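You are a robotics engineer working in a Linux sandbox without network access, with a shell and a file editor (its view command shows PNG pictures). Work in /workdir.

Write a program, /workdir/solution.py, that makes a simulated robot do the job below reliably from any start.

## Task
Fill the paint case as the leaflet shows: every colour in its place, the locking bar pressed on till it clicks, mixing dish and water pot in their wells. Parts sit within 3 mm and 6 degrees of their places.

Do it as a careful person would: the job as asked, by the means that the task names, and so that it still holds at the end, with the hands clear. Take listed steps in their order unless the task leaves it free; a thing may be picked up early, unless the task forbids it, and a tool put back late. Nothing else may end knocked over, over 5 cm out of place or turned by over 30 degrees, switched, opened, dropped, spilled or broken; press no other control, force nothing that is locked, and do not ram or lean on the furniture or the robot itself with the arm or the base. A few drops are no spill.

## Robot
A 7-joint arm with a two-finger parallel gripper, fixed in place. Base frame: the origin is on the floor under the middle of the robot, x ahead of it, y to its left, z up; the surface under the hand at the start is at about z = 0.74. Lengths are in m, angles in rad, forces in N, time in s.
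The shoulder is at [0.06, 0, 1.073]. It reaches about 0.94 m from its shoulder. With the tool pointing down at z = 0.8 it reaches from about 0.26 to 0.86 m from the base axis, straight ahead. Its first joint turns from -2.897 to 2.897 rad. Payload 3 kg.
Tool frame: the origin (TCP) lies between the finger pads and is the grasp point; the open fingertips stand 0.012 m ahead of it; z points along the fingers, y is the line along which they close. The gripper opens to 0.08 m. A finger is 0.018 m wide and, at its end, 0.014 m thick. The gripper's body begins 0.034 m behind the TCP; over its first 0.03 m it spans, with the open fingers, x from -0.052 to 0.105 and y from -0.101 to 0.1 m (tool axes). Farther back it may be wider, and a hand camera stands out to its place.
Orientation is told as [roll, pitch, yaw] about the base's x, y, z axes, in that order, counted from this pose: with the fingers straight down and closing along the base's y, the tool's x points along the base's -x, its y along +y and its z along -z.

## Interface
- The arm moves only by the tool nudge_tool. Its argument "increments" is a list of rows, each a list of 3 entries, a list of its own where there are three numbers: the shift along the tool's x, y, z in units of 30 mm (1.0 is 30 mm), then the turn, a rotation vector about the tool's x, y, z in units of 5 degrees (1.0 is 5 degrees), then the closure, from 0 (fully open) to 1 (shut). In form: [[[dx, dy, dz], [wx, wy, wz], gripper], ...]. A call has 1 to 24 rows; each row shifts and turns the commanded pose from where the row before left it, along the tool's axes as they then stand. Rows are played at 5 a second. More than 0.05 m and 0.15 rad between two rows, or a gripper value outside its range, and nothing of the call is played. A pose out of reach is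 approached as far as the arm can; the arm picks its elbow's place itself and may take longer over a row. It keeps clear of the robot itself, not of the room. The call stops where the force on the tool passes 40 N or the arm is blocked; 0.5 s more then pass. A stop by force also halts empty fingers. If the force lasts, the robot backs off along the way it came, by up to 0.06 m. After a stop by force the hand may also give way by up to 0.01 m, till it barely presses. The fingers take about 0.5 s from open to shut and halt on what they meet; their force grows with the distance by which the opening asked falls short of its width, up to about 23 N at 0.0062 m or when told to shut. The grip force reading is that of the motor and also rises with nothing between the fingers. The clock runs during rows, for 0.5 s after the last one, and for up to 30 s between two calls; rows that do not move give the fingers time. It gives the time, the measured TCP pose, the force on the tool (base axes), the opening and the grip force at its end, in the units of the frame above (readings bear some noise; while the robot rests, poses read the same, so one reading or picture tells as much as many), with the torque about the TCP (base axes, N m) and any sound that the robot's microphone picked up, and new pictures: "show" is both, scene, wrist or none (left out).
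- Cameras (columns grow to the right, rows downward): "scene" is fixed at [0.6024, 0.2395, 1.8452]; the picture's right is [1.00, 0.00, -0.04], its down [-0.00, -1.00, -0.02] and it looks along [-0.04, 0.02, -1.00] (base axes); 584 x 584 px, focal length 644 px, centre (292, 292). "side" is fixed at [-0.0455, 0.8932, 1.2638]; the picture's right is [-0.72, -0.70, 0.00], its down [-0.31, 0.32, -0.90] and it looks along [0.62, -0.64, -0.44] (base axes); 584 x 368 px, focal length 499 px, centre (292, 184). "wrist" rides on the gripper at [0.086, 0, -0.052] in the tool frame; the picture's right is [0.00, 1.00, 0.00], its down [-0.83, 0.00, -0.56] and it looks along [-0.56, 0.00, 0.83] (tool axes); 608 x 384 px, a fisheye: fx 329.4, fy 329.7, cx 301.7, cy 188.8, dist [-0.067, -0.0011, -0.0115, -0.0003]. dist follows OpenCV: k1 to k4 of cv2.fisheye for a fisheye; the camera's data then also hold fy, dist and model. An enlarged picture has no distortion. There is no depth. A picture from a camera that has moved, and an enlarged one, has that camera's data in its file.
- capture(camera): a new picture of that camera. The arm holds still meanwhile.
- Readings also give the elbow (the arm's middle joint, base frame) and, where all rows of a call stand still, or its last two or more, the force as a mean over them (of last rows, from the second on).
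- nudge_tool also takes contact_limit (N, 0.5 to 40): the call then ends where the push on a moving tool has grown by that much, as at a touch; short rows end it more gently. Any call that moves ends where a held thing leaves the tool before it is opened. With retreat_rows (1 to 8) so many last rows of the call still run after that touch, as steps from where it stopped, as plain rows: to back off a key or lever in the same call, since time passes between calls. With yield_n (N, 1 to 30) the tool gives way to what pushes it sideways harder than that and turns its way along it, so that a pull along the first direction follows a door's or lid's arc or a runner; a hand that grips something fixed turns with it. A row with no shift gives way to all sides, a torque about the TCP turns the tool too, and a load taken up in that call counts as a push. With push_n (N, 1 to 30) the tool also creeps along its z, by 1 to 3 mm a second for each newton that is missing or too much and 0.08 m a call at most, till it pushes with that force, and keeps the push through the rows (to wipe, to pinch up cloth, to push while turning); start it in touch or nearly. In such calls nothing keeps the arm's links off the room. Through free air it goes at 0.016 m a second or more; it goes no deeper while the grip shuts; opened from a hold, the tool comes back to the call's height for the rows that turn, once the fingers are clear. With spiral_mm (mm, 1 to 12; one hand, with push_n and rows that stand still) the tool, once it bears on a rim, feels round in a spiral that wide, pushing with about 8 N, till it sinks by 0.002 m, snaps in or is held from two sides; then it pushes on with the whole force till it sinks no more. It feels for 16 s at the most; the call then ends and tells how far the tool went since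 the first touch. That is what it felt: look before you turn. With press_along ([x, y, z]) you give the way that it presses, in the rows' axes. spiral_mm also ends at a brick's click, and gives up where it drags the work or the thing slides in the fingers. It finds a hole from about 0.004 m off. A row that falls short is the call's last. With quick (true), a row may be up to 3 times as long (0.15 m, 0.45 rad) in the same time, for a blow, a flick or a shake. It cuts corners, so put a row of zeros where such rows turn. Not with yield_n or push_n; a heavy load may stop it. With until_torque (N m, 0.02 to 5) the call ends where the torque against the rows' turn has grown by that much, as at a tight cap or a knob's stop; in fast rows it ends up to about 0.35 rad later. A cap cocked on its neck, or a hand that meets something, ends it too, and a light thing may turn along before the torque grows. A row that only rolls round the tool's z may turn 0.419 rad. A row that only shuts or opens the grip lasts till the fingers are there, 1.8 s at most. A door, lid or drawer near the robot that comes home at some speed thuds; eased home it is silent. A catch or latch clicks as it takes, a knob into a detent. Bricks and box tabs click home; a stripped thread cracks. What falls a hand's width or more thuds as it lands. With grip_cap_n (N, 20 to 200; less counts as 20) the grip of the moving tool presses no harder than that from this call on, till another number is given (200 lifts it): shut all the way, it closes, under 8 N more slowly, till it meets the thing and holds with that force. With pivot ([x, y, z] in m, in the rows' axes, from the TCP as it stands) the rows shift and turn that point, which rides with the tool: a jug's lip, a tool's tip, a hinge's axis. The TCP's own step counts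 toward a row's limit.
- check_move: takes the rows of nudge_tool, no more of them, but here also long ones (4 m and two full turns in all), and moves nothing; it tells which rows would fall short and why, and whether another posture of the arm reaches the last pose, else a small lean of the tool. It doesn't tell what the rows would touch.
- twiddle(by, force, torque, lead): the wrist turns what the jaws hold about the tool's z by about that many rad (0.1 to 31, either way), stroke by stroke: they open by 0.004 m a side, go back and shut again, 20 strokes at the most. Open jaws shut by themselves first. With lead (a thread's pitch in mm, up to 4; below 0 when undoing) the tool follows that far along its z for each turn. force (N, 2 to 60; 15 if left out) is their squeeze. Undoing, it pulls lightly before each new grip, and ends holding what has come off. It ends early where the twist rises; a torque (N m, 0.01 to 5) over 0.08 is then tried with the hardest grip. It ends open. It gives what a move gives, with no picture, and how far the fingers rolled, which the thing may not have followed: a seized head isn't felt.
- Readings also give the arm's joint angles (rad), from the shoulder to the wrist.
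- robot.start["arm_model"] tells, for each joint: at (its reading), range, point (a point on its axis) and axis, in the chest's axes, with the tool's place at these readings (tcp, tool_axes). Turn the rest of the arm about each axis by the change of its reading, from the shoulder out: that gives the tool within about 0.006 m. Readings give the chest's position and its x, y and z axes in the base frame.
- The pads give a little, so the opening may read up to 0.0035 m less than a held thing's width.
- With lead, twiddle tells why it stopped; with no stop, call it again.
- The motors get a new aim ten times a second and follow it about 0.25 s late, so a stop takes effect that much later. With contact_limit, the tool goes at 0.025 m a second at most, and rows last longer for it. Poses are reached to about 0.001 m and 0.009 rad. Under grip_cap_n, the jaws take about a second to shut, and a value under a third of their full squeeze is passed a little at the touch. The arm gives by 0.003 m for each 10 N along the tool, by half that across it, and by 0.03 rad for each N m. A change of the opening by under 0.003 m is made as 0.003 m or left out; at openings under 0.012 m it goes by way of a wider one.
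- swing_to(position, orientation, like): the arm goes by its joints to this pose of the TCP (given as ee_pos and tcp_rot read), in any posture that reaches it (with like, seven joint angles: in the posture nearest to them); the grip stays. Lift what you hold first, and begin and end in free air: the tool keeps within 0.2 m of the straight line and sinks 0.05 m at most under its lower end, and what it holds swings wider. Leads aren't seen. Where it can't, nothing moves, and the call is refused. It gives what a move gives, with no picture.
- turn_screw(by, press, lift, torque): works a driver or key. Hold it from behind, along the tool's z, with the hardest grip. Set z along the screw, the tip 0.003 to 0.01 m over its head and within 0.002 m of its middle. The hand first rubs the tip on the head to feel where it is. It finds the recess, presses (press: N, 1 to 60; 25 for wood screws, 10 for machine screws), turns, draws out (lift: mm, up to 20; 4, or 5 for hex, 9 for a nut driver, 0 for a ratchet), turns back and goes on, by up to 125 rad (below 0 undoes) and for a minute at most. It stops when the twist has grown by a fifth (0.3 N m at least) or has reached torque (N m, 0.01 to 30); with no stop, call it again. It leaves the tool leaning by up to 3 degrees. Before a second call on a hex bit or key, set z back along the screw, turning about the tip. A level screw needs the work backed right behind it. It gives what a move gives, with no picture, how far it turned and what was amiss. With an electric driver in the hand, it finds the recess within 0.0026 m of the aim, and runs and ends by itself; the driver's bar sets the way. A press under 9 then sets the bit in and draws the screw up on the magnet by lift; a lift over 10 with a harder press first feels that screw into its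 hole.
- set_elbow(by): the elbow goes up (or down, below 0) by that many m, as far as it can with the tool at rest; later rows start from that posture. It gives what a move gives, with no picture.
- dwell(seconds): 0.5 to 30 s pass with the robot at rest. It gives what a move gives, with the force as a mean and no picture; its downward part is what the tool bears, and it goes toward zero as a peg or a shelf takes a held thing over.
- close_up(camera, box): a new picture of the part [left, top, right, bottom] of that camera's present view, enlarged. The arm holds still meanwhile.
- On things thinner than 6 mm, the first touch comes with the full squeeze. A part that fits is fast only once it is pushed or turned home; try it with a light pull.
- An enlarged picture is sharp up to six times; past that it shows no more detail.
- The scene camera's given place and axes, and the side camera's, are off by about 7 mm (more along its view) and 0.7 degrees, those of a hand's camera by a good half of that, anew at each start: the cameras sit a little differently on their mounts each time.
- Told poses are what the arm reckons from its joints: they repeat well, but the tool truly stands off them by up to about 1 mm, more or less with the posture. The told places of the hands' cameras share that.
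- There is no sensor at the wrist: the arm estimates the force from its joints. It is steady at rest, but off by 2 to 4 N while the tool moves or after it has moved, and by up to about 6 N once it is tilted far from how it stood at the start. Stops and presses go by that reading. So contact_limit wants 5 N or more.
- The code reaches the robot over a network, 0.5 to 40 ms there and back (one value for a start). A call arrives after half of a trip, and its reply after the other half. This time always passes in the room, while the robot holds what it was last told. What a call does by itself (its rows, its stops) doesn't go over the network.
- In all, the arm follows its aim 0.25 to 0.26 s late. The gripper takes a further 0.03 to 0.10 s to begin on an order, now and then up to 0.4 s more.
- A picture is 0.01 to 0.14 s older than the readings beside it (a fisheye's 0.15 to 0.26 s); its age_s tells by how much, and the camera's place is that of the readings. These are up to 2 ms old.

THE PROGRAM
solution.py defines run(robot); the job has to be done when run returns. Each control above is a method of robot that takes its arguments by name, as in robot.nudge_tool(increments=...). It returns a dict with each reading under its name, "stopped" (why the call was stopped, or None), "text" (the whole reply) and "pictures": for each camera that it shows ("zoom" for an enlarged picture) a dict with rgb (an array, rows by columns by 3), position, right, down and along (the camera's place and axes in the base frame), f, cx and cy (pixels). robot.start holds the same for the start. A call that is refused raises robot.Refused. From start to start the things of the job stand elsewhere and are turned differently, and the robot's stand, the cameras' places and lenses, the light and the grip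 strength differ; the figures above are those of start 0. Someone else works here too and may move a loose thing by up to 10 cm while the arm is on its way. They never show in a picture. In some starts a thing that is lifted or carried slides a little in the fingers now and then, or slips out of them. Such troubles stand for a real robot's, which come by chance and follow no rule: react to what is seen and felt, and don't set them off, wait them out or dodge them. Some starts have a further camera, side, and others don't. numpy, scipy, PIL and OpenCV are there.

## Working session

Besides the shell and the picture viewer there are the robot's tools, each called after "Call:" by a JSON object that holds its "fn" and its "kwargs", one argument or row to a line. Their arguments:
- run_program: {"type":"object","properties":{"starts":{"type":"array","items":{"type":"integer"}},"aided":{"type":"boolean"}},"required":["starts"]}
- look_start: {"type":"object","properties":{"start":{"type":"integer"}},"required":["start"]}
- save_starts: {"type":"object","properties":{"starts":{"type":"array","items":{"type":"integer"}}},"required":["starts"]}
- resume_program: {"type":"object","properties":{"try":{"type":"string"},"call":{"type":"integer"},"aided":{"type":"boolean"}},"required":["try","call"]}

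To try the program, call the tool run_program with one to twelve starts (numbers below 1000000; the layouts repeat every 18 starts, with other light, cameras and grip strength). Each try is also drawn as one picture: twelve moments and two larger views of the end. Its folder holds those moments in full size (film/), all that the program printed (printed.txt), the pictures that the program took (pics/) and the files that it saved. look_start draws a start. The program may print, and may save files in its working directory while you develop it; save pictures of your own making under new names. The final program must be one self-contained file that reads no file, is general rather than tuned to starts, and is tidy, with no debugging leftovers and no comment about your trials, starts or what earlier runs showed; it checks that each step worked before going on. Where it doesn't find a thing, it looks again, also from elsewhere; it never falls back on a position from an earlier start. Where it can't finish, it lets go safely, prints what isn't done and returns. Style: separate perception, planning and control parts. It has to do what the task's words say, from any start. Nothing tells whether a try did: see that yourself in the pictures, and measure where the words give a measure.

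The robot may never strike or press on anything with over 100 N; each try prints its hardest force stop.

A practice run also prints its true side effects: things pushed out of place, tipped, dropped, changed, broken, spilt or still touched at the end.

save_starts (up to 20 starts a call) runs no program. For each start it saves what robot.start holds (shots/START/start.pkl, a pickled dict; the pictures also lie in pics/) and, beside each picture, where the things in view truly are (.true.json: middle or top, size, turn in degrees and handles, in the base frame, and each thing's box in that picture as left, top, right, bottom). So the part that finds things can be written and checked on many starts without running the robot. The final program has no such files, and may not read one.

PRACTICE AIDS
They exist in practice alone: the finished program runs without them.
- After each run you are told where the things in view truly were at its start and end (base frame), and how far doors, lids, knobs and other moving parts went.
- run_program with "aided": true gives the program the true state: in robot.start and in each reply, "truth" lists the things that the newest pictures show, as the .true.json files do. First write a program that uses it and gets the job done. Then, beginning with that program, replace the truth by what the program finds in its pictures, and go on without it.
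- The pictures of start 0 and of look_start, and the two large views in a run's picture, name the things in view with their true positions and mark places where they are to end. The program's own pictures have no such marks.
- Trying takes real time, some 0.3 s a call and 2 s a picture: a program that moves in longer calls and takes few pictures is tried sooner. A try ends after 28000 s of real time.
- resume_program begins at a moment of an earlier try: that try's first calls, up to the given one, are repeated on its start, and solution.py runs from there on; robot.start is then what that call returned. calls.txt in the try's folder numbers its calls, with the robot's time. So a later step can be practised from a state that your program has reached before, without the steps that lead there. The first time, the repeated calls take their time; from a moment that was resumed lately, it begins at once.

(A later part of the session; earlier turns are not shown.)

```bash
cd /workdir && sed -n 520,980p solution.py
```

```text
    def tolerance(self):
        return np.maximum(1.2 * self.pixel, 0.4 * MM)

    def support(self):
        """The share of the spots that lie on an edge of the picture."""
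        on_edge = self.trust * np.exp(-0.5 * (self.offsets / self.tolerance()) ** 2)
        return (self.weights * on_edge).sum() / max(self.weights.sum(), 8)


def match(shape, frame, view, blockers, reach):
    """Look for the picture's edge within reach of each edge spot that is in sight."""
    points, tangent, across, weights = outline(shape, frame, view)
    keep = weights > 0
    keep[keep] = view.shows(points[keep], blockers + shape.solid.at(frame).grown(-2.2 * MM))
    points, tangent, across, weights = points[keep], tangent[keep], across[keep], weights[keep]

    pixels = view.project(points)
    along = unit(view.project(points + tangent * 1e-4) - pixels)
    normal = along[:, ::-1] * [-1, 1]
    scale = dot(view.project(points + across * 1e-4) - pixels, normal) / 1e-4
    normal, pixel = normal * np.sign(scale)[:, None], 1 / np.maximum(np.abs(scale), 1)

    stride = np.maximum(reach / pixel, 3) / 10
    ticks = np.arange(-12, 13)
    lines = pixels[:, None] + (stride[:, None] * ticks)[..., None] * normal[:, None]
    profile = np.mean([sample(view.rgb, lines + k * along[:, None]) for k in (-2, 0, 2)], 0)
    profile = profile / (profile.mean(1, keepdims=True) + DARK) @ TONE_AXES.T
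    step = contrast(shape, profile[:, 4:] + profile[:, 3:-1] - profile[:, 1:-3] - profile[:, :-4]) / 2
    crest = (step[:, 1:-1] >= step[:, :-2]) & (step[:, 1:-1] > step[:, 2:])
    peak = 1 + np.argmax(crest * step[:, 1:-1] * np.exp(-(ticks[3:-3] / 10) ** 2), axis=1)
    before, top, after = (step[np.arange(len(peak)), peak + k] for k in (-1, 0, 1))
    fraction = np.clip(0.5 * (after - before) / np.maximum(2 * top - before - after, 1e-9), -1, 1)
    trust = crest.any(1) * top ** 4 / (top ** 4 + view.camera.faintest_edge ** 4)
    return Matches(points, across, (peak - 10 + fraction) * stride * pixel, pixel, trust, weights)


def robust_step(slopes, matches, reach, doubt, drift):
    """The step that brings the spots onto their edges, held back by a prior of this doubt."""
    offsets = np.concatenate([m.offsets for m in matches])
    noise = np.concatenate([np.maximum(0.5 * m.tolerance(), reach / 5) for m in matches])
    weights = np.concatenate([m.weights * m.trust for m in matches]) / noise ** 2
    step = np.zeros(len(doubt))
    for softness in (4, 2, 1, 1):
        misfit = (offsets - slopes @ step) / (softness * noise)
        weighted = slopes.T * (weights / (1 + misfit ** 2))
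        step = np.linalg.solve(weighted @ slopes + np.diag(doubt ** -2),
                               weighted @ offsets - drift / doubt ** 2)
    return step


def support(shape, frame, views, blockers):
    matches = [match(shape, frame, view, blockers, MM) for view in views]
    return np.average([m.support() for m in matches], weights=[m.weights.sum() + 1e-9 for m in matches])


def convincing(backing, colour):
    """Whether a fit is believed. Faint edges will do where the colour is plainly the right one."""
    return backing > LIKELY and colour > 0.3 or backing > 0.3 and colour > 0.8


def by_support(fit):
    return fit[1]


def refine(shape, guess, views, blockers, doubt, reaches=mm(2, 1.5, 1, 1)):
    """Fit the pose to the pictures' edges. Gives the pose and its support."""
    frame = guess
    for reach in reaches:
        matches = [match(shape, frame, view, blockers, reach) for view in views]
        slopes = np.vstack([m.slopes(frame) for m in matches])
        frame = frame @ twist(robust_step(slopes, matches, reach, doubt, step_between(guess, frame)))
    return frame, support(shape, frame, views, blockers)


def best_lengthwise(shape, frame, views, blockers):
    """A long part also fits fairly well when shifted along its length, so try such shifts."""
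    fits = {x: refine(shape, frame @ pose(mm(x, 0, 0)), views, blockers, doubt_of(1, 0.5, 0.5, 0.5), mm(1.3, 1, 1))
            for x in range(-8, 9, 2)}
    return fits[max(fits, key=lambda x: fits[x][1] - 0.006 * abs(x))]


def fit_held(shape, tool, hold, view, square):
    """Fit a held part, which may have slid or swung between the pads. Gives pose and support.

    Edges behind the part can mislead, so a slide is believed only if it fits clearly better.
    """
    fits = []
    for slide, handicap in ((0.7, 0), (2.5, 0.15), (6, 0.2)):
        swing = 1 + 2 * slide * PAN.size[0] / shape.size.max()
        in_tool = np.array([mm(slide, 1, slide), np.array([1 if square else 8, swing, 1]) * DEG])
        doubt = np.sqrt(in_tool ** 2 @ hold[:3, :3] ** 2).ravel()
        guess = search(shape, tool @ hold, [view], doubt) if handicap else tool @ hold
        frame, backing = refine(shape, guess, [view], Solid(), doubt, mm(1.3, 1, 1, 1))
        fits.append((frame, backing - handicap))
    best = max(fits, key=by_support)
    return best_lengthwise(shape, best[0], [view], Solid()) if shape is BAR else best


def rim_relief(frame, view):
    """How much the shading varies where the rim round a pan's paint would be. None if it can't tell."""
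    facing = unit(view.frame[:3, 3] - frame[:3, 3]) @ frame[:3, 2]
    reliefs, colours = [], []
    for axis, side in itertools.product(range(2), (-1, 1)):
        half = PAN.size[[axis, 1 - axis]] / 2
        strip = grid(np.linspace(-1, 1, 30) * (half[0] - 5 * MM),
                     side * (half[1] - np.linspace(2, 4, 11) * MM), mm(7.5))
        pixels = view.project(apply(frame, strip[:, [axis, 1 - axis, 2]])).reshape(30, 11, 2)
        reliefs.append(np.ptp(sample(view.tones, pixels)[..., 0].mean(0)))
        colours.append(sample(view.rgb, pixels))
    burnt_out = np.median(colours) > 248
    return None if facing < 0.55 or burnt_out else np.sort(reliefs)[1:].mean()


def paint_side_up(frame, views):
    """A pan's pose with its z through the paint; the underside is plain and has no rim."""
    def evidence(side):
        reliefs = [rim_relief(side, view) for view in views]
        return max((relief - FAINTEST_RIM for relief in reliefs if relief is not None), default=0)

    return max((frame, frame @ pose(roll=np.pi)), key=evidence)


def reconcile(camera, views, sightings):
    """Shift the camera on its mount so that the poses seen in the views agree. Gives that pose."""
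    terms = [np.c_[AXES, -view.frame[:3, :3]] for view in views] + [np.c_[0 * AXES, 0.2 * AXES]]
    places = [frame[:3, 3] for frame in sightings] + [ORIGIN]
    position, shift = np.linalg.lstsq(np.vstack(terms), np.concatenate(places))[0].reshape(2, 3)
    camera.correction = camera.correction @ pose(shift)
    return pose(position, heading(sightings[0]))


def calibrate(camera, case, views, blockers, case_doubt):
    """Fit the camera's mount and the case's pose together. Gives the pose and the worst support."""
    frame = case
    doubt = np.r_[case_doubt, camera.doubt]
    for reach in mm(6, 4, 3, 2, 1.5, 1, 1):
        matches = [match(CASE, frame, view, blockers, reach) for view in views]
        slopes = np.vstack([np.c_[m.slopes(frame), -m.slopes(v.frame)] for m, v in zip(matches, views)])
        drift = np.r_[step_between(case, frame), step_between(np.eye(4), camera.correction)]
        step = robust_step(slopes, matches, reach, doubt, drift)
        frame, camera.correction = frame @ twist(step[:6]), camera.correction @ twist(step[6:])
    return frame, min(refine(CASE, frame, [view], blockers, doubt_of(1, 1))[1] for view in views)


# ---------------------------------------------------------------------- finding things

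class Chart:
    """A level patch of the scene as seen from straight above, pieced together from views."""

    def __init__(self, views, frame, half_size, cell, blockers=Solid()):
        self.frame, self.cell = frame, cell
        self.local = self.cells(half_size)
        self.points = apply(frame, self.local.reshape(-1, 3)).reshape(self.local.shape)
        self.rgb, self.light = np.zeros_like(self.points), np.ones_like(self.points)
        self.seen = np.zeros(self.local.shape[:2], bool)
        for view in sorted(views, key=lambda view: -view.focal):
            cells = ~self.seen
            cells[~self.seen] = view.shows(self.points[~self.seen], blockers)
            self.rgb[cells], self.light[cells] = sample(view.rgb, view.project(self.points[cells])), view.light
            self.seen |= cells

    def likeness(self, colours, cells=True):
        cells = self.seen & cells
        image = np.zeros(cells.shape, np.float32)
        image[cells] = likeness(self.rgb[cells], colours, self.light[cells])
        return image

    def cells(self, half_size):
        xs, ys = (np.arange(-n, n + 1) * self.cell for n in np.ceil(np.divide(half_size, self.cell)))
        return np.stack(np.meshgrid(xs, ys, [0.0]), -1)[:, :, 0]

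    def stencils(self, shape, yaws):
        """For each yaw, the cells round the shape's middle, in the shape's own frame."""
        cells = self.cells([np.hypot(*shape.size[:2]) / 2 + 10 * MM] * 2)
        return [cells @ pose(yaw=yaw)[:3, :3] for yaw in yaws]

    def peaks(self, scores, yaws, apart, count):
        """The best places in score maps, one map for each yaw, as (score, pose)."""
        best, which = np.max(scores, 0), np.argmax(scores, 0)
        for _ in range(count):
            cell = np.unravel_index(best.argmax(), best.shape)
            yield float(best[cell]), self.frame @ pose(self.local[cell], yaws[which[cell]])
            best[np.linalg.norm(self.local - self.local[cell], axis=-1) < apart] = -1


def find_case(view, frame, half_size, contents=Solid()):
    """Look round the frame for a bright block with twelve darker wells. Gives pose and support.

    The contents, given in the case's frame, hide some of its edges.
    """
    chart = Chart([view], frame, half_size, 4 * MM)
    lightness = tones(chart.rgb)[..., 0].copy()
    lightness[~chart.seen] = np.median(lightness[chart.seen])
    yaws, scores = np.arange(0, 360, 4) * DEG, []
    for cells in chart.stencils(CASE, yaws):
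        beyond = beyond_rectangle(cells, 0, CASE_SIZE)
        wells = np.min([beyond_rectangle(cells, well, PAN.size) for well in PAN_WELLS], 0) < 0
        top = (beyond < 0) & ~wells & (contents.distance(cells.reshape(-1, 3) + UP * 0.01) > 0).reshape(wells.shape)
        top, wells, ring = (cv2.filter2D(lightness, -1, area / area.sum())
                            for area in (top, wells, (beyond > 0) & (beyond < 12 * MM)))
        scores.append(np.minimum(top - wells, top - ring))

    def best_fit(guesses):
        fits = [refine(CASE, guess, [view], contents.at(guess), doubt_of(10, 3, 5), mm(8, 6, 4, 3, 2))
                for guess in guesses]
        return max(fits, key=by_support)

    rough, _ = best_fit(guess for _, guess in chart.peaks(scores, yaws, 20 * MM, 6))
    # The wells repeat along the rows, so a fit that is shifted that way can look good too.
    return best_fit(rough @ pose(mm(x, 0, 0)) for x in range(-48, 49, 8))


def likeness(rgb, colours, light):
    """0 to 1: how much each pixel looks like one of the colours, and not like table or tray.

    Gloss and overexposure wash a colour out, so its strength may vary more than its hue.
    """
    seen = tones(rgb)

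    def fit(colour, exposure=1.0):
        hue = tones(colour)[1:]
        strength, (cos, sin) = np.linalg.norm(hue), unit(hue + 1e-6)
        axes = np.array([[1, 0, 0], [0, cos, sin], [0, -sin, cos]])
        spreads = [0.16, 0.03 + 0.3 * strength ** 2, 0.03 + 0.07 * strength]
        miss = (seen - tones(np.minimum(exposure * light * colour, 255))) @ axes.T / spreads
        return np.exp(-0.5 * dot(miss, miss))

    own = np.max([fit(colour, exposure) for colour in colours for exposure in (0.93, 1)], 0)
    rivals = [fit(colour) for colour in (TABLE_COLOUR, TRAY_COLOUR) if colour not in colours]
    return own ** 2 / (own ** 2 + np.max(rivals, 0) ** 2 + 0.02)


def blob_candidates(chart, shape, image, count):
    """Places where the image is high within the shape's footprint and low round it."""
    yaws = np.arange(0, 360 / shape.turns, 15 if shape.size.max() < 0.1 else 4) * DEG
    scores = []
    for cells in chart.stencils(shape, yaws):
        beyond = beyond_rectangle(cells, 0, shape.size)
        if shape is POT:
            beyond = np.linalg.norm(cells, axis=-1) - shape.size[0] / 2
        inside, ring = beyond < 0, (beyond > 2 * MM) & (beyond < 10 * MM)
        scores.append(cv2.filter2D(image, -1, inside / inside.sum() - 0.7 * ring / ring.sum()))
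    return list(chart.peaks(scores, yaws, shape.size[1], count))


# ---------------------------------------------------------------------- the world model

WORK_AREA = (0.56, 0.36)    # half sizes, round the case, of the patch that is searched


class World:
    """What is known of the things on the table."""

    def __init__(self):
        self.case = Thing('case', CASE)
        self.trays = [Thing('tray', TRAY, [TRAY_COLOUR]) for _ in range(2)]
        self.parts = leaflet_parts()
        self.leaflet = Solid()
        self.seated = set()
        self.refuted = defaultdict(list)    # for each part, the poses where a close look found nothing
        self.bare_table = np.empty((0, 3))
        self.table = None   # its height

    def seat(self, part):
        return self.case.pose @ part.seat

    def move_case(self, frame):
        self.case.pose = frame
        for part in self.seated:
            part.pose = self.seat(part)

    def follow_case(self, view):
        """Fit the case to a survey, searching for it if it has been moved. Gives whether it is seen."""
        guess = pose([*self.case.position[:2], self.table + CASE_SIZE[2]], heading(self.case.pose))
        frame, backing = refine(CASE, guess, [view], self.blockers(self.case), doubt_of(3, 0, 2), mm(5, 3, 2))
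        if backing < 0.8:
            contents = sum((part.shape.solid.at(part.seat) for part in self.seated), Solid()).grown(MM)
            frame, backing = max((frame, backing), find_case(view, guess, (0.35, 0.35), contents), key=by_support)
        if backing > LIKELY:
            self.move_case(pose([*frame[:2, 3], guess[2, 3]], heading(frame)))
        return backing > LIKELY

    def solid(self, *left_out):
        """All that the hand could run into."""
        table = Solid.box([0, 0, self.table - 0.05], [4, 4, 0.1])
        things = [self.case] + self.trays + self.parts
        return sum((thing.solid for thing in things if thing not in left_out), table + self.leaflet)

    def blockers(self, *left_out):
        """All that could hide an edge, with margins that keep edges on a support in sight."""
        supports = [thing.solid.grown(-MM) for thing in [self.case] + self.trays if thing not in left_out]
        parts = [part.solid.grown(0.7 * MM) for part in self.parts if part not in left_out]
        return sum(supports + parts, Solid())

    def ground(self, shape, position):
        """The height of the table, tray, case, well floor or seated part that would bear a shape."""
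        if shape is TRAY:
            return self.table
        height = max((thing.shape.size[2] for thing in [self.case] + self.trays
                      if thing.covers(position[None])[0]), default=0)
        local = apply(inv(self.case.pose), position[None])
        if (np.linalg.norm((WELLS - local)[:, :2], axis=1).min() < 3 * MM
                or shape is PAN and beyond_rectangle(local, DISH_WELL, DISH.size)[0] < -10 * MM):
            height -= WELL_DEPTH
        seated = sum((part.solid for part in self.seated), Solid()).grown(mm(4, 4, 0))
        return max(self.table + height, seated.top_under(position))

    def on_table(self, points):
        trays = [tray.solid.skin(1.0) for tray in self.trays if tray.pose is not None]
        sides = ConvexHull(np.vstack([self.bare_table, *trays])[:, :2]).equations
        return (points[..., :2] @ sides[:, :2].T + sides[:, 2]).max(-1) < 15 * MM

    def laid_flat(self, shape, frame):
        """The shape at rest on what lies under it."""
        rest = settled(shape, frame)
        rest[2, 3] = self.ground(shape, frame[:3, 3]) + np.abs(rest[2, :3]) @ shape.size / 2
        return rest

    def flat_odds(self, thing, frame):
        """How much worse a thing may fit lying flat than aslant: it needs something to lean on."""
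        corners = apply(frame, thing.shape.corners)
        stepped = len({self.ground(thing.shape, corner) for corner in corners}) > 1
        if stepped or self.case.covers(corners).any() or thing.shape is POT and tumbled(frame):
            return 0.04
        others = sum((part.solid for part in self.parts if part is not thing), Solid())
        return 0.2 if others.distance(apply(frame, thing.shape.solid.skin(10 * MM))).min() < 8 * MM else 1

    def fit_near(self, thing, guess, views, doubt=None):
        """The pose of a loose thing near the guess, and its support."""
        shape = thing.shape
        doubt = shape.doubt if doubt is None else doubt
        blockers = self.blockers(thing).near(guess[:3, 3], shape.size[0] / 2 + 0.1)
        free = refine(shape, search(shape, guess, views, doubt), views, blockers, doubt)
        flat = self.laid_flat(shape, free[0])
        flat = refine(shape, flat, views, blockers, level_doubt(flat, 3, 5), mm(3, 2, 1.5, 1, 1))
        return flat if flat[1] + self.flat_odds(thing, flat[0]) > free[1] else free

    def fit(self, thing, guess, views):
        """The same, but a part that fits badly is also tried in the ways in which it may have fallen."""
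        shape = thing.shape
        fits = [self.fit_near(thing, guess, views)]
        if fits[0][1] < 0.75:
            ray = guess[:3, 3] - np.mean([view.frame[:3, 3] for view in views], 0)
            for yaw, (pitch, roll) in itertools.product(range(0, 180, 30), shape.tumbles):
                start = pose(ORIGIN, yaw * DEG, pitch * DEG, roll * DEG)
                height = self.ground(shape, guess[:3, 3]) + np.abs(start[2, :3]) @ shape.size / 2
                start[:3, 3] = guess[:3, 3] + ray * (height - guess[2, 3]) / ray[2]
                frame, backing = self.fit_near(thing, start, views, doubt_of(*[shape.size[0] / 8 / MM] * 2, 12, 12))
                fits.append((frame, backing - 0.1 * tumbled(frame)))
        return max(fits, key=by_support)

    def colour_match(self, thing, frame, views, if_hidden=0.0):
        points = apply(frame, grid(np.linspace(-0.35, 0.35, 6), (-0.25, 0, 0.25), [0.25]) * thing.shape.size)
        blockers = self.blockers(thing, self.case)
        values = np.concatenate([likeness(view.colours_at(points, blockers), thing.colours, view.light)
                                 for view in views])
        return values.mean() if len(values) > 3 else if_hidden

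    def still_there(self, thing, views):
        """Check a thing against a survey, and follow it if it has shifted a little."""
        views = sharpest(views, thing.position)
        if thing in self.seated:
            return self.colour_match(thing, thing.pose, views, if_hidden=1) > 0.2
        thing.pose, backing = refine(thing.shape, thing.pose, views, self.blockers(thing),
                                     level_doubt(thing.pose, 2, 4))
        return convincing(backing, self.colour_match(thing, thing.pose, views))

    def patches(self, thing, views):
        """The patches of a thing's colour and size in the work area, as (strength, pose)."""
        shape, tray = thing.shape, thing.shape is TRAY
        height = self.table + (3 * MM if tray else 12 * MM + shape.size[2] / 2)
        frame = pose([*self.case.position[:2], height], heading(self.case.pose))
        chart = Chart(views, frame, WORK_AREA, 4 * MM if tray else 2 * MM, Solid() if tray else self.leaflet)
        image = chart.likeness(thing.colours, tray or self.on_table(chart.points))
        for other in self.trays if tray else self.parts:
            cells = other.covers(chart.points)
            if other in self.seated:    # the thing may lie on it
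                cells &= chart.likeness(other.colours, cells) > image / 4
            image[cells] = 0
        return [(strength, self.laid_flat(shape, guess))
                for strength, guess in blob_candidates(chart, shape, image, 3) if strength > 0.12]

    def best_patch(self, thing, patches, views, fit):
        """The pose of the thing at the patch that suits it best, or None."""
        best, highest = None, 0
        for strength, guess in patches:
            near = sharpest(views, guess[:3, 3])
            frame, backing = fit(thing, guess, near)
            colour = self.colour_match(thing, frame, near)
            refuted = any(gap(frame, spot)[0] < 8 * MM for spot in self.refuted[thing])
            if convincing(backing, colour) and not refuted and strength + backing + colour > highest:
                best, highest = frame, strength + backing + colour
        return best

    def find(self, thing, views):
        """Search the whole work area for a thing, upright at first and then fallen over."""
        patches = self.patches(thing, views)
        thing.pose = self.best_patch(thing, patches, views, self.fit_near)
        if thing.pose is None:
            thing.pose = self.best_patch(thing, patches[:2], views, self.fit)
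        if thing.shape is TRAY and thing.pose is not None and thing.pose[:3, 1] @ self.case.pose[:3, 1] < 0:
            thing.pose = thing.pose @ pose(yaw=np.pi)

    def doubt_place(self, part, for_good):
        """Forget where a part was thought to be; for good, the next search passes that place over."""
        if for_good:
            self.refuted[part].append(part.pose)
        part.pose = None

    def chart_table(self, view):
        """Note where the table is bare, and where the leaflet stands behind the case."""
        frame = raised(self.case.pose, -CASE_SIZE[2])
        view.gauge_light(apply(frame, grid(np.linspace(-0.13, 0.13, 14), mm(-130, -110, 110, 130), [0])))
        chart = Chart([view], frame, WORK_AREA, 4 * MM)
        bare = chart.likeness([TABLE_COLOUR]) > 0.3
        self.bare_table = chart.points[cv2.blur(bare.astype(np.float32), (15, 15)) > 0.9]

        paper = (chart.likeness([PAPER_COLOUR]) > 0.3) & (chart.local[..., 1] > 0.13)
        paper = cv2.morphologyEx(paper.astype(np.uint8), cv2.MORPH_CLOSE, np.ones((3, 3)))
        count, labels, stats, _ = cv2.connectedComponentsWithStats(paper)
        if count > 1 and stats[1:, cv2.CC_STAT_WIDTH].max() * chart.cell > 0.2:
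            sheet = labels == 1 + stats[1:, cv2.CC_STAT_WIDTH].argmax()
            columns = np.flatnonzero(sheet.any(0))
            x, y, _ = chart.local[sheet.argmax(0)[columns], columns].T
            slope, offset, _, _ = theilslopes(y, x, method='joint')
            foot = chart.frame @ pose([x.mean(), offset + slope * x.mean(), 0], np.arctan(slope), 0, -20 * DEG)
            self.leaflet = Solid.box([0, 0.05, 0.15], [max(np.ptp(x), 0.46), 0.1, 0.32]).at(foot)

    def update(self, views):
        """Bring trays and parts up to date with a survey; loose ones first, as they may hide others."""
        for view in views:
            view.gauge_light(self.bare_table)
        things = self.trays + sorted(self.parts, key=lambda part: -part.shape.size.prod())
        for group in [[thing for thing in things if (thing in self.seated) == seated] for seated in (False, True)]:
            for thing in group:
                in_sight = thing.pose is not None and views[0].shows(thing.position[None])[0]
                if in_sight and not self.still_there(thing, views):
                    thing.pose = None
                    self.seated.discard(thing)
            for thing in group:
                if thing.pose is None:
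                    self.find(thing, views)


def sharpest(views, position):
    """The most enlarged view that has the position well inside it, as a list of one."""
    def merit(view):
        pixel = view.project(position)
        return bool(view.frames(pixel, 45)), round(view.focal / 700), -np.abs(pixel - len(view.rgb) / 2).max()

    return [max(views, key=merit)]


# ======================================================================================
# Planning
# ======================================================================================

SHOULDER = np.array([0.06, 0, 1.073])
FLANGE = 0.207                  # from the wrist to the TCP, along the tool
WRIST_OFFSET, ARM_LENGTH = 0.088, 0.702
BODY_ROOM = 0.29                # the wrist keeps this far from the shoulder's axis
```

```bash
cd /workdir && sed -n 980,1460p solution.py
```

```text
BODY_ROOM = 0.29                # the wrist keeps this far from the shoulder's axis
FINGERS_DOWN = pose(pitch=np.pi)
WRIST_TURNS = (-1.9, 3.5)       # the range of the tool's yaw, counted from the arm's bearing
BODY_SKIN = HAND_BODY.skin(14 * MM)
RELEASE_GAP = 4 * MM
WIDEST = 0.08


def tool_pose(position, yaw, lean=0.0, roll=0.0):
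    """A positive lean raises the camera's side of the hand."""
    return pose(position, yaw, lean, roll) @ FINGERS_DOWN


def bearing(position):
    return np.arctan2(position[1], position[0] - SHOULDER[0])


def attitude(tool):
    """Yaw, lean and roll of the tool; the yaw is on the branch that the wrist can turn through."""
    roll, lean, yaw = Rotation.from_matrix((tool @ FINGERS_DOWN)[:3, :3]).as_euler('xyz')
    middle = bearing(tool[:3, 3]) + np.mean(WRIST_TURNS)
    return np.array([middle + wrap(yaw - middle), lean, roll])


def flange_offset(tool):
    return tool[:3, 3] - FLANGE * tool[:3, 2] - SHOULDER


def reachable(tool, slack=0.0):
    flange = flange_offset(tool)
    axial = flange @ tool[:3, 2]
    stretch = np.hypot(np.sqrt(flange @ flange - axial ** 2) - WRIST_OFFSET, axial)
    turn = attitude(tool)[0] - bearing(tool[:3, 3])
    outward = tool[:3, 2] @ spoke(bearing(tool[:3, 3]))   # near the body the wrist bends little that way
    room = BODY_ROOM + 0.2 * max(outward - 0.4, 0)
    return (stretch < ARM_LENGTH + slack and np.hypot(*flange[:2]) > room - 4 * slack
            and WRIST_TURNS[0] - 10 * slack < turn < WRIST_TURNS[1] + 10 * slack)


def between(start, end, shift, turn):
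    """Poses at most this shift and turn apart, on the way that curves round the robot's body."""
    first, last = (np.r_[bearing(tool[:3, 3]), np.hypot(*(tool[:3, 3] - SHOULDER)[:2]),
                         tool[2, 3] - SHOULDER[2], attitude(tool)] for tool in (start, end))
    change = last - first
    length = np.linalg.norm(change[:3] * [max(first[1], last[1]), 1, 1])
    count = int(max(length / shift, np.abs(change[3:]).sum() / turn)) + 1
    return [tool_pose(SHOULDER + spoke(angle) * radius + UP * height, *angles)
            for angle, radius, height, *angles in np.linspace(first, last, count + 1)[1:]]


def hand_skin(opening):
    return np.vstack([fingers(opening).skin(5 * MM), BODY_SKIN])


def clearance(obstacles, frame, skin):
    return obstacles.near(frame[:3, 3], 0.22).distance(apply(frame, skin)).min()


def turned(frame, shape):
    """All poses in which the shape looks as it does at this one."""
    return [frame @ pose(yaw=2 * np.pi * k / shape.turns) for k in range(shape.turns)]


@dataclass
class Grip:
    """A way to take a shape."""
    axis: int           # the axis of the shape along which the fingers close
    width: float
    tips: tuple         # heights of the fingertips over the shape's middle, the best one first
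    shifts: tuple       # offsets along the other axis
    seats: bool = True  # whether the fingers have room at the seat


GRIPS = {
    PAN: [Grip(1, 26 * MM, mm(0, -3.5, 3), mm(0, -4, 4, -8, 8)),
          Grip(0, 34 * MM, mm(-3.5, 0), mm(0, -4, 4), seats=False)],
    BAR: [Grip(1, 12 * MM, mm(-1), mm(0, -15, 15, -28, 28))],
    DISH: [Grip(1, 50 * MM, mm(0, -3.5, 2), mm(0, -15, 15, -30, 30))],
    POT: [Grip(1, 50 * MM, mm(3, 10), mm(0))]}
TUMBLED_GRIPS = GRIPS | {
    PAN: [Grip(axis, PAN.size[axis], mm(-2, 2, 7), mm(0, -4, 4), seats=False) for axis in range(3)],
    POT: [Grip(1, 48 * MM, mm(-7, -3), mm(0, -6, 6), seats=False)]}
LEANS, ROLLS = np.array([0, 7, 14, 21, 28, 35, 40, -7]) * DEG, np.array([0, -7, 7]) * DEG
WIDE_LEANS, WIDE_ROLLS = np.arange(-28, 50, 7) * DEG, np.array([0, -10, 10, -22, 22]) * DEG


@dataclass
class Grasp:
    part: Thing
    grip: Grip
    frame: np.ndarray   # the part's pose, turned so that the grip's axis lies along the tool's y
    tool: np.ndarray
    opening: float
    direct: bool        # whether the part can go to its seat in this grasp

    def hold(self):
        """The part's pose in the tool's frame, once the pads have centred and squared it."""
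        hold = inv(self.tool) @ self.frame
        axis = hold[:3, self.grip.axis]
        square, _ = Rotation.align_vectors([AXES[1]], [axis * np.sign(axis[1])])
        hold[:3, :3] = square.as_matrix() @ hold[:3, :3]
        hold[1, 3] = 0
        return hold


def closing_lines(part, grip):
    """The part's frames, and the directions in which the fingers may close on them."""
    frame = part.pose
    if part.shape is POT and tumbled(frame):
        frame = frame @ pose(yaw=np.arctan2(frame[2, 1], frame[2, 0]))
        return [(frame, frame[:3, 1] * side) for side in (1, -1)]
    frames = turned(frame, part.shape)[:part.shape.turns // 2]
    return [(frame, frame[:3, grip.axis] * side) for frame in frames for side in (1, -1)
            if abs(frame[2, grip.axis]) < np.sin(42 * DEG)]


def grasp_options(part):
    """(cost, grip, frame, tool) for all ways to take a part where it lies."""
    grips, leans, rolls = (TUMBLED_GRIPS, WIDE_LEANS, WIDE_ROLLS) if tumbled(part.pose) else (GRIPS, LEANS, ROLLS)
    top = rotate(part.pose, part.shape.corners)[:, 2].max()
    for grip in grips[part.shape]:
        tips = [(0.3 * rank ** 3, tip) for rank, tip in enumerate(grip.tips) if tip < top - 4.5 * MM]
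        for (frame, closing), lean, roll, shift, (cost, tip) in itertools.product(
                closing_lines(part, grip), leans, rolls, grip.shifts, tips):
            yaw = np.arctan2(-closing[0], closing[1])
            tool = tool_pose(frame[:3, 3] + spoke(yaw) * shift, yaw, lean, roll)
            tool[:2, 3] -= 9 * MM * tool[:2, 2]
            tool[2, 3] += tip + FINGERTIP * np.cos(lean) + 9 * MM * abs(np.sin(lean))
            askew = np.arccos(min(tool[:3, 1] @ closing, 1))
            cost += (abs(lean) / 0.25 + askew / 0.07 + abs(roll) / 0.3
                     + (abs(shift) / (0.12 * part.shape.size[0])) ** 1.5)
            if askew < 30 * DEG:
                yield cost, grip, frame, tool


def plan_grasp(world, part, now, to_seat=True):
    """The best grasp of a part with the tool at now, or None.

    Direct grasps are preferred, and for a fallen part those in which it can be stood up.
    """
    obstacles = world.solid(part).near(part.position, 0.3)
    yaw_now = attitude(now)[0]
    options = [(cost + 0.15 * abs(attitude(tool)[0] - yaw_now), grip, frame, tool)
               for cost, grip, frame, tool in grasp_options(part)
               if reachable(tool) and reachable(raised(tool, 0.04))]
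    least = 10 if tilt(part.pose) > 135 * DEG else 0     # it takes two goes to turn a part over
    best, lowest = None, np.inf
    for cost, grip, frame, tool in sorted(options, key=lambda option: option[0]):
        if cost + least >= lowest:
            break
        span = np.ptp(rotate(frame, part.shape.corners) @ tool[:3, 1]) - part.shape.size[grip.axis] + grip.width
        for side_gap, extra in ((6 * MM, 0), (3 * MM, 0.5)):
            grasp = Grasp(part, grip, frame, tool, min(span + 2 * side_gap, WIDEST), False)
            room = clearance(obstacles, tool, hand_skin(grasp.opening))
            total = cost + extra + max(0, 3.4 * MM - room) / MM
            if room < MM or total >= lowest or clearance(part.solid, tool, BODY_SKIN) < 3 * MM:
                continue
            if tumbled(frame):
                stances = ways_to_stand(part.shape, grasp.hold(), grip)
                total += 10 * stances[0].quarters + 5 * stances[0].cost if stances else 30
            elif to_seat:
                square = grip.seats and abs(tool[:3, 1] @ frame[:3, grip.axis]) > np.cos(8 * DEG)
                grasp.direct = square and plan_seating(world, part, grasp.hold(), grip, tool) is not None
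                total += 0 if grasp.direct else 3
            if total < lowest:
                best, lowest = grasp, total
    return best


def plan_seating(world, part, hold, grip, now):
    """The tool's pose that seats the held part, or None if the hand has no room for it."""
    obstacles, skin = world.solid(part), hand_skin(grip.width + 2 * RELEASE_GAP)
    if part.shape is BAR and abs(inv(hold)[0, 3]) > 18 * MM:
        return None
    tools = [seat @ inv(hold) for seat in turned(world.seat(part), part.shape)]
    for tool in sorted(tools, key=lambda tool: abs(attitude(tool)[0] - attitude(now)[0])):
        if reachable(tool) and tilt(tool @ FINGERS_DOWN) < (15 if part.shape is BAR else 30) * DEG:
            for short in mm(0, 1, 2):
                if clearance(obstacles, raised(tool, short), skin) > 0.3 * MM:
                    return tool if part.shape is BAR else raised(tool, short)
    return None


@dataclass(order=True)
class Stance:
    """A way to hold a part on level ground before letting it go."""
    quarters: int   # how many quarter turns from upright it then comes to rest, at worst
    cost: float
    lean: float
    roll: float
    height: float   # of the tool over the ground


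def ways_to_stand(shape, hold, grip):
    """The stances for a held part, the best first."""
    def rest(lean, roll=0.0):
        return settled(shape, tool_pose(ORIGIN, 0, lean, roll) @ hold)

    skin, body = hand_skin(grip.width + 2 * RELEASE_GAP), apply(hold, shape.solid.skin(12 * MM))
    tools = [rest(lean) @ inv(hold) for lean in WIDE_LEANS[::5]]
    flat_on_a_face = {tuple(attitude(tool)[1:].round(3)) for tool in tools if tool[2, 2] < -0.5}
    stances = []
    for lean, roll in flat_on_a_face | {(lean, 0.0) for lean in WIDE_LEANS}:
        tool = tool_pose(ORIGIN, 0, lean, roll)
        part_depth, hand_depth = (-apply(tool, points)[:, 2].min() for points in (body, skin))
        drop = max(0, hand_depth + 2 * MM - part_depth)
        if drop < 6 * MM and WIDE_LEANS[0] <= lean <= WIDE_LEANS[-1] and abs(roll) < 25 * DEG:
            quarters = max(round(tilt(rest(lean + slip, roll)) / (np.pi / 2)) for slip in (-7 * DEG, 7 * DEG))
            cost = gap(tool @ hold, rest(lean, roll))[1] + 0.1 * abs(lean) + 10 * DEG * drop / MM
            stances.append(Stance(quarters, cost, lean, roll, part_depth + drop))
    return sorted(stances)


def plan_set_down(world, part, hold, grip, now):
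    """The tool's pose that stands the held part on free table before the case, or None."""
    obstacles, skin = world.solid(part), hand_skin(grip.width + 2 * RELEASE_GAP)
    others = sum((thing.solid for thing in [world.case] + world.trays + world.parts if thing is not part),
                 world.leaflet)
    body = part.shape.solid.skin(8 * MM)
    bare = cKDTree(world.bare_table[:, :2])
    spots = grid(np.arange(-0.3, 0.31, 0.02), np.arange(-0.32, -0.1, 0.02), [0])
    for stance in ways_to_stand(part.shape, hold, grip)[:8]:
        # An upright part is laid as it will lie in the case; any other needs room for a leaning hand.
        across = np.pi / 2 if grip.axis == 0 and not stance.quarters else 0
        yaws = sorted(heading(world.case.pose) + across + np.arange(4) * np.pi / 2, key=lambda yaw: (
            round(abs(np.sin(yaw - heading(world.case.pose) - across))),
            abs(attitude(tool_pose(world.case.position, yaw))[0] - attitude(now)[0])))
        best = -0.21 if stance.quarters else -0.15
        nearest_first = spots[np.argsort(np.hypot(spots[:, 0], 2 * (spots[:, 1] - best)))]
        for spot, yaw in itertools.product(apply(world.case.pose, nearest_first), yaws):
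            tool = tool_pose(UP * (world.table + stance.height), yaw, stance.lean, stance.roll)
            tool[:2, 3] = spot[:2] - (tool @ hold)[:2, 3]
            points = apply(tool @ hold, body)
            if (reachable(tool) and bare.query(points[:, :2])[0].max() < 25 * MM
                    and others.distance(points).min() > 35 * MM and clearance(obstacles, tool, skin) > MM):
                return tool
    return None


def plan_looks(world, part, opening):
    """Tool poses from which the wrist camera sees a part from all sides, its broad faces first."""
    broad = part.pose[:3, 2 if part.shape is PAN and abs(part.pose[2, 2]) < 0.7 else 0]
    obstacles, skin = world.solid(), hand_skin(opening)
    for turn in np.array([0, 180, 90, 270, 45, 225, 135, 315]) * DEG:
        tools = (tool_pose(part.position + UP * height, np.arctan2(broad[1], broad[0]) + turn, lean)
                 for height, lean in ((0.06, -12 * DEG), (0.09, 0), (0.09, 25 * DEG)))
        yield from itertools.islice(
            (tool for tool in tools if reachable(tool) and clearance(obstacles, tool, skin) > 12 * MM), 1)


def in_line(first, second):
    """Whether one pose lies almost straight over the other."""
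    return np.hypot(*(first - second)[:2, 3]) < 5 * MM and gap(first, second)[1] < 5 * DEG


def plan_route(world, start, goal, skin, lift, *held):
    """Waypoints up from start, across, and down to goal, no higher than the way needs, or None."""
    if in_line(start, goal):
        return [goal]
    obstacles = world.solid(*held)
    front = apply(world.case.pose, mm(0, -120, 0)[None])[0]
    for extra in mm(0, 12, 25, 45, 80, 140):
        first, last = (raised(end, max(0, world.table + lift + extra - end[2, 3])) for end in (start, goal))
        middle = np.r_[front[:2], min(first[2, 3], last[2, 3])]
        for turning_place in (None, last[:3, 3], first[:3, 3], middle):
            turn = [] if turning_place is None else [tool_pose(turning_place, *attitude(end))
                                                     for end in (start, goal)]
            way = [first, *turn, last]
            steps = [step for a, b in zip(way, way[1:]) for step in between(a, b, 0.02, 0.12)]
            if (all(reachable(step, 5 * MM) for step in steps)
                    and all(clearance(obstacles, step, skin) > 7 * MM for step in steps)):
                return way + [goal]
    return None


def in_the_way(world, part):
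    """The loose parts that lie where a part, or the hand that seats it, has to go."""
    grip = GRIPS[part.shape][0]
    tool = world.seat(part) @ tool_pose(UP * (grip.tips[0] + FINGERTIP), 0)
    space = np.vstack([apply(world.seat(part), part.shape.solid.skin(6 * MM)),
                       apply(tool, hand_skin(grip.width + 2 * RELEASE_GAP))])
    return [other for other in world.parts
            if other is not part and other not in world.seated and other.solid.distance(space).min() < 2 * MM]


def plan_step(world, part, now):
    """The grasp that brings the job on: of the part itself, or of a part that is in its way."""
    blocking = in_the_way(world, part)
    grasp = None if blocking else plan_grasp(world, part, now)
    if grasp:
        return grasp
    loose = [other for other in world.parts
             if other is not part and other.pose is not None and other not in world.seated]
    crowding = sorted((other.solid.distance(part.position[None])[0], k) for k, other in enumerate(loose))
    for other in blocking + [loose[k] for distance, k in crowding if distance < 0.1]:
        grasp = plan_grasp(world, other, now, to_seat=False)
        if grasp:
            return grasp
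    return None


# ======================================================================================
# Control
# ======================================================================================

class Trouble(Exception):
    """A step did not go as planned."""


class Arm:
    """Moves the tool by rows.

    Rows are steps from the last aim. In free air that is set to the measured pose after each move,
    so that errors do not add up.
    """

    def __init__(self, robot):
        self.robot = robot
        self.reading = robot.start
        self.aim = self.tool
        self.closure = float(np.clip(1 - self.opening / WIDEST, 0, 1))
        self.sounds = []

    @property
    def tool(self):
        return tool_pose(self.reading['ee_pos'], *self.reading['tcp_rot'][::-1])

    @property
    def opening(self):
        return self.reading['gripper_width']

    @property
    def upward_force(self):
        return self.reading['wrist_force'][2]

    @property
    def solid(self):
        """The hand and the arm's links, generously."""
        tool, elbow = self.tool, np.array(self.reading['elbow'])
        joints = [apply(tool, mm(0, 0, -120)[None])[0], apply(tool, mm(0, 0, -330)[None])[0], elbow, SHOULDER]
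        links = (Solid.box(point, [0.15] * 3) for ends in zip(joints, joints[1:])
                 for point in np.linspace(*ends, 5))
        return sum(links, (HAND_BODY + fingers(self.opening)).grown(10 * MM).at(tool))

    @property
    def cramped(self):
        """Whether the shoulder has turned away from the tool, toward the end of its range."""
        return abs(self.reading['joint angles'][0] - bearing(self.tool[:3, 3])) > 1.5

    def holds(self, width):
        return self.closure == 1 and self.opening > width - 5 * MM

    def _order(self, control, **arguments):
        try:
            self.reading = control(**arguments)
        except self.robot.Refused as refusal:
            self.aim = self.tool
            raise Trouble(f'the robot refused a move ({refusal})') from refusal
        if self.reading.get('heard'):
            self.sounds.append(str(self.reading['heard']))

    def _play(self, aims, **options):
        """Go through these commanded poses. Gives the reason if the robot stopped on the way."""
        for first in range(0, len(aims), 24):
            rows = []
            for aim in aims[first:first + 24]:
                step = step_between(self.aim, aim)
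                rows.append([(step[:3] / 0.03).tolist(), (step[3:] / (5 * DEG)).tolist(), self.closure])
                self.aim = aim
            self._order(self.robot.nudge_tool, increments=rows, **options)
            stopped = self.reading['stopped'] or ('out of reach' in self.reading['text'] and 'out of reach')
            if stopped or 'push_n' in options:
                self.aim = self.tool
                return stopped
        return None

    def travel(self, waypoints, stride=0.045):
        """Go through free air and come to rest."""
        aims = [self.aim]
        for waypoint in waypoints:
            if gap(aims[-1], waypoint).max() > 0.2 * MM:
                aims += between(aims[-1], waypoint, stride, 3 * stride)
        stopped = self._play(aims[1:] + aims[-1:] * 2)
        self.aim = self.tool
        distance, angle = gap(self.tool, waypoints[-1])
        if stopped or distance > 8 * MM or angle > 3 * DEG:
            raise Trouble(f'the arm did not arrive ({stopped or "it fell short"})')

    def raise_elbow(self):
        """Over many moves the elbow tends to swing out; bring it back over the arm."""
        sideways = unit(np.cross(UP, flange_offset(self.tool)))
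        if abs((self.reading['elbow'] - SHOULDER) @ sideways) > 0.04:
            with suppress(Trouble):
                self._order(self.robot.set_elbow, by=0.3)
                self.aim = self.tool

    def swing(self, goal):
        """Go by the joints, and so get out of a cramped posture into the one of the start."""
        angles, joints = attitude(goal), list(self.robot.start['joint angles'])
        joints[0] = float(bearing(goal[:3, 3]))
        joints[6] = float(joints[0] - angles[0])
        self._order(self.robot.swing_to, position=goal[:3, 3].tolist(),
                    orientation=wrap(angles[::-1]).tolist(), like=joints)
        self.aim = self.tool

    def move(self, target, **options):
        """A short, slow, straight move. Gives the reason if the robot stopped on the way."""
        aims = between(self.aim, target, 8 * MM, 0.05)
        return self._play(aims + aims[-1:], **options)

    def settle(self, target):
        """Move in free air, then correct until the readings agree with the target."""
        for _ in range(4):
            stopped = self.move(target)
            self.aim = self.tool
            if stopped:
                raise Trouble(f'the arm did not arrive ({stopped})')
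            if (gap(self.tool, target) < (0.45 * MM, 0.005)).all():
                return

    def height_over(self, target):
        return self.tool[2, 3] - target[2, 3]

    def open_to(self, opening):
        """Set the fingers; a change too small for the gripper goes by way of a wider opening."""
        change = abs(opening - self.opening)
        for width in [] if change < MM else [opening] if change > 3.5 * MM else [opening + 8 * MM, opening]:
            self.closure = float(np.clip(1 - width / WIDEST, 0, 1))
            self._play([self.aim] * 2)

    def shut(self):
        self.closure = 1.0
        self._play([self.aim] * 3)

    def feel_for_hole(self):
        """Bear lightly on a rim and feel round until the held part sinks in."""
        self._play([self.aim] * 3, push_n=6, spiral_mm=4, press_along=(-self.aim[2, :3]).tolist())


class Eyes:
    """Takes enlarged pictures of chosen points with the scene camera and the wrist camera."""

    def __init__(self, robot, arm):
        self.robot, self.arm = robot, arm
        self.scene = Camera('scene', 8 * MM, 0.8 * DEG, faintest_edge=0.025)
        self.wrist = Camera('wrist', 4 * MM, 0.5 * DEG, faintest_edge=0.013)
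        self.lenses = robot.start['pictures']
        self.mount = inv(arm.tool) @ told_frame(self.lenses['wrist'])

    def _box(self, camera, frame, points):
        lens = self.lenses[camera.name]
        size = np.array(lens['rgb'].shape[1::-1])
        if points is None:
            return [0, 0, *size.tolist()]
        local = apply(inv(frame @ camera.correction), points)
        angle = np.arctan2(np.hypot(local[:, 0], local[:, 1]), local[:, 2])
        radius = angle if lens.get('model') == 'fisheye' else np.tan(angle)
        pixels = lens['f'] * radius[:, None] * unit(local[:, :2]) + [lens['cx'], lens['cy']]
        half = np.clip(np.ptp(pixels, axis=0).max() / 2, 60, size.min() / 2)
        middle = np.clip((pixels.min(0) + pixels.max(0)) / 2, half, size - half)
        return np.r_[middle - half, middle + half].round().astype(int).tolist()

    def _picture(self, camera, frame, points):
        box = self._box(camera, frame, points)
        return self.robot.close_up(camera=camera.name, box=box)['pictures']['zoom']

    def from_above(self, points=None):
        picture = self._picture(self.scene, told_frame(self.lenses['scene']), points)
        return View(self.scene, picture, self.arm.solid)

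    def from_hand(self, points=None):
        tool = self.arm.tool
        picture = self._picture(self.wrist, tool @ self.mount, points)
        return View(self.wrist, picture, fingers(self.arm.opening).grown(1.5 * MM).at(tool))


def surroundings(frame, size, margin):
    """The corners of a level patch round a thing."""
    frame = pose(frame[:3, 3]) if tumbled(frame) else frame
    return apply(frame, grid((-1, 1), (-1, 1), [0]) * (size / 2 + margin))
```

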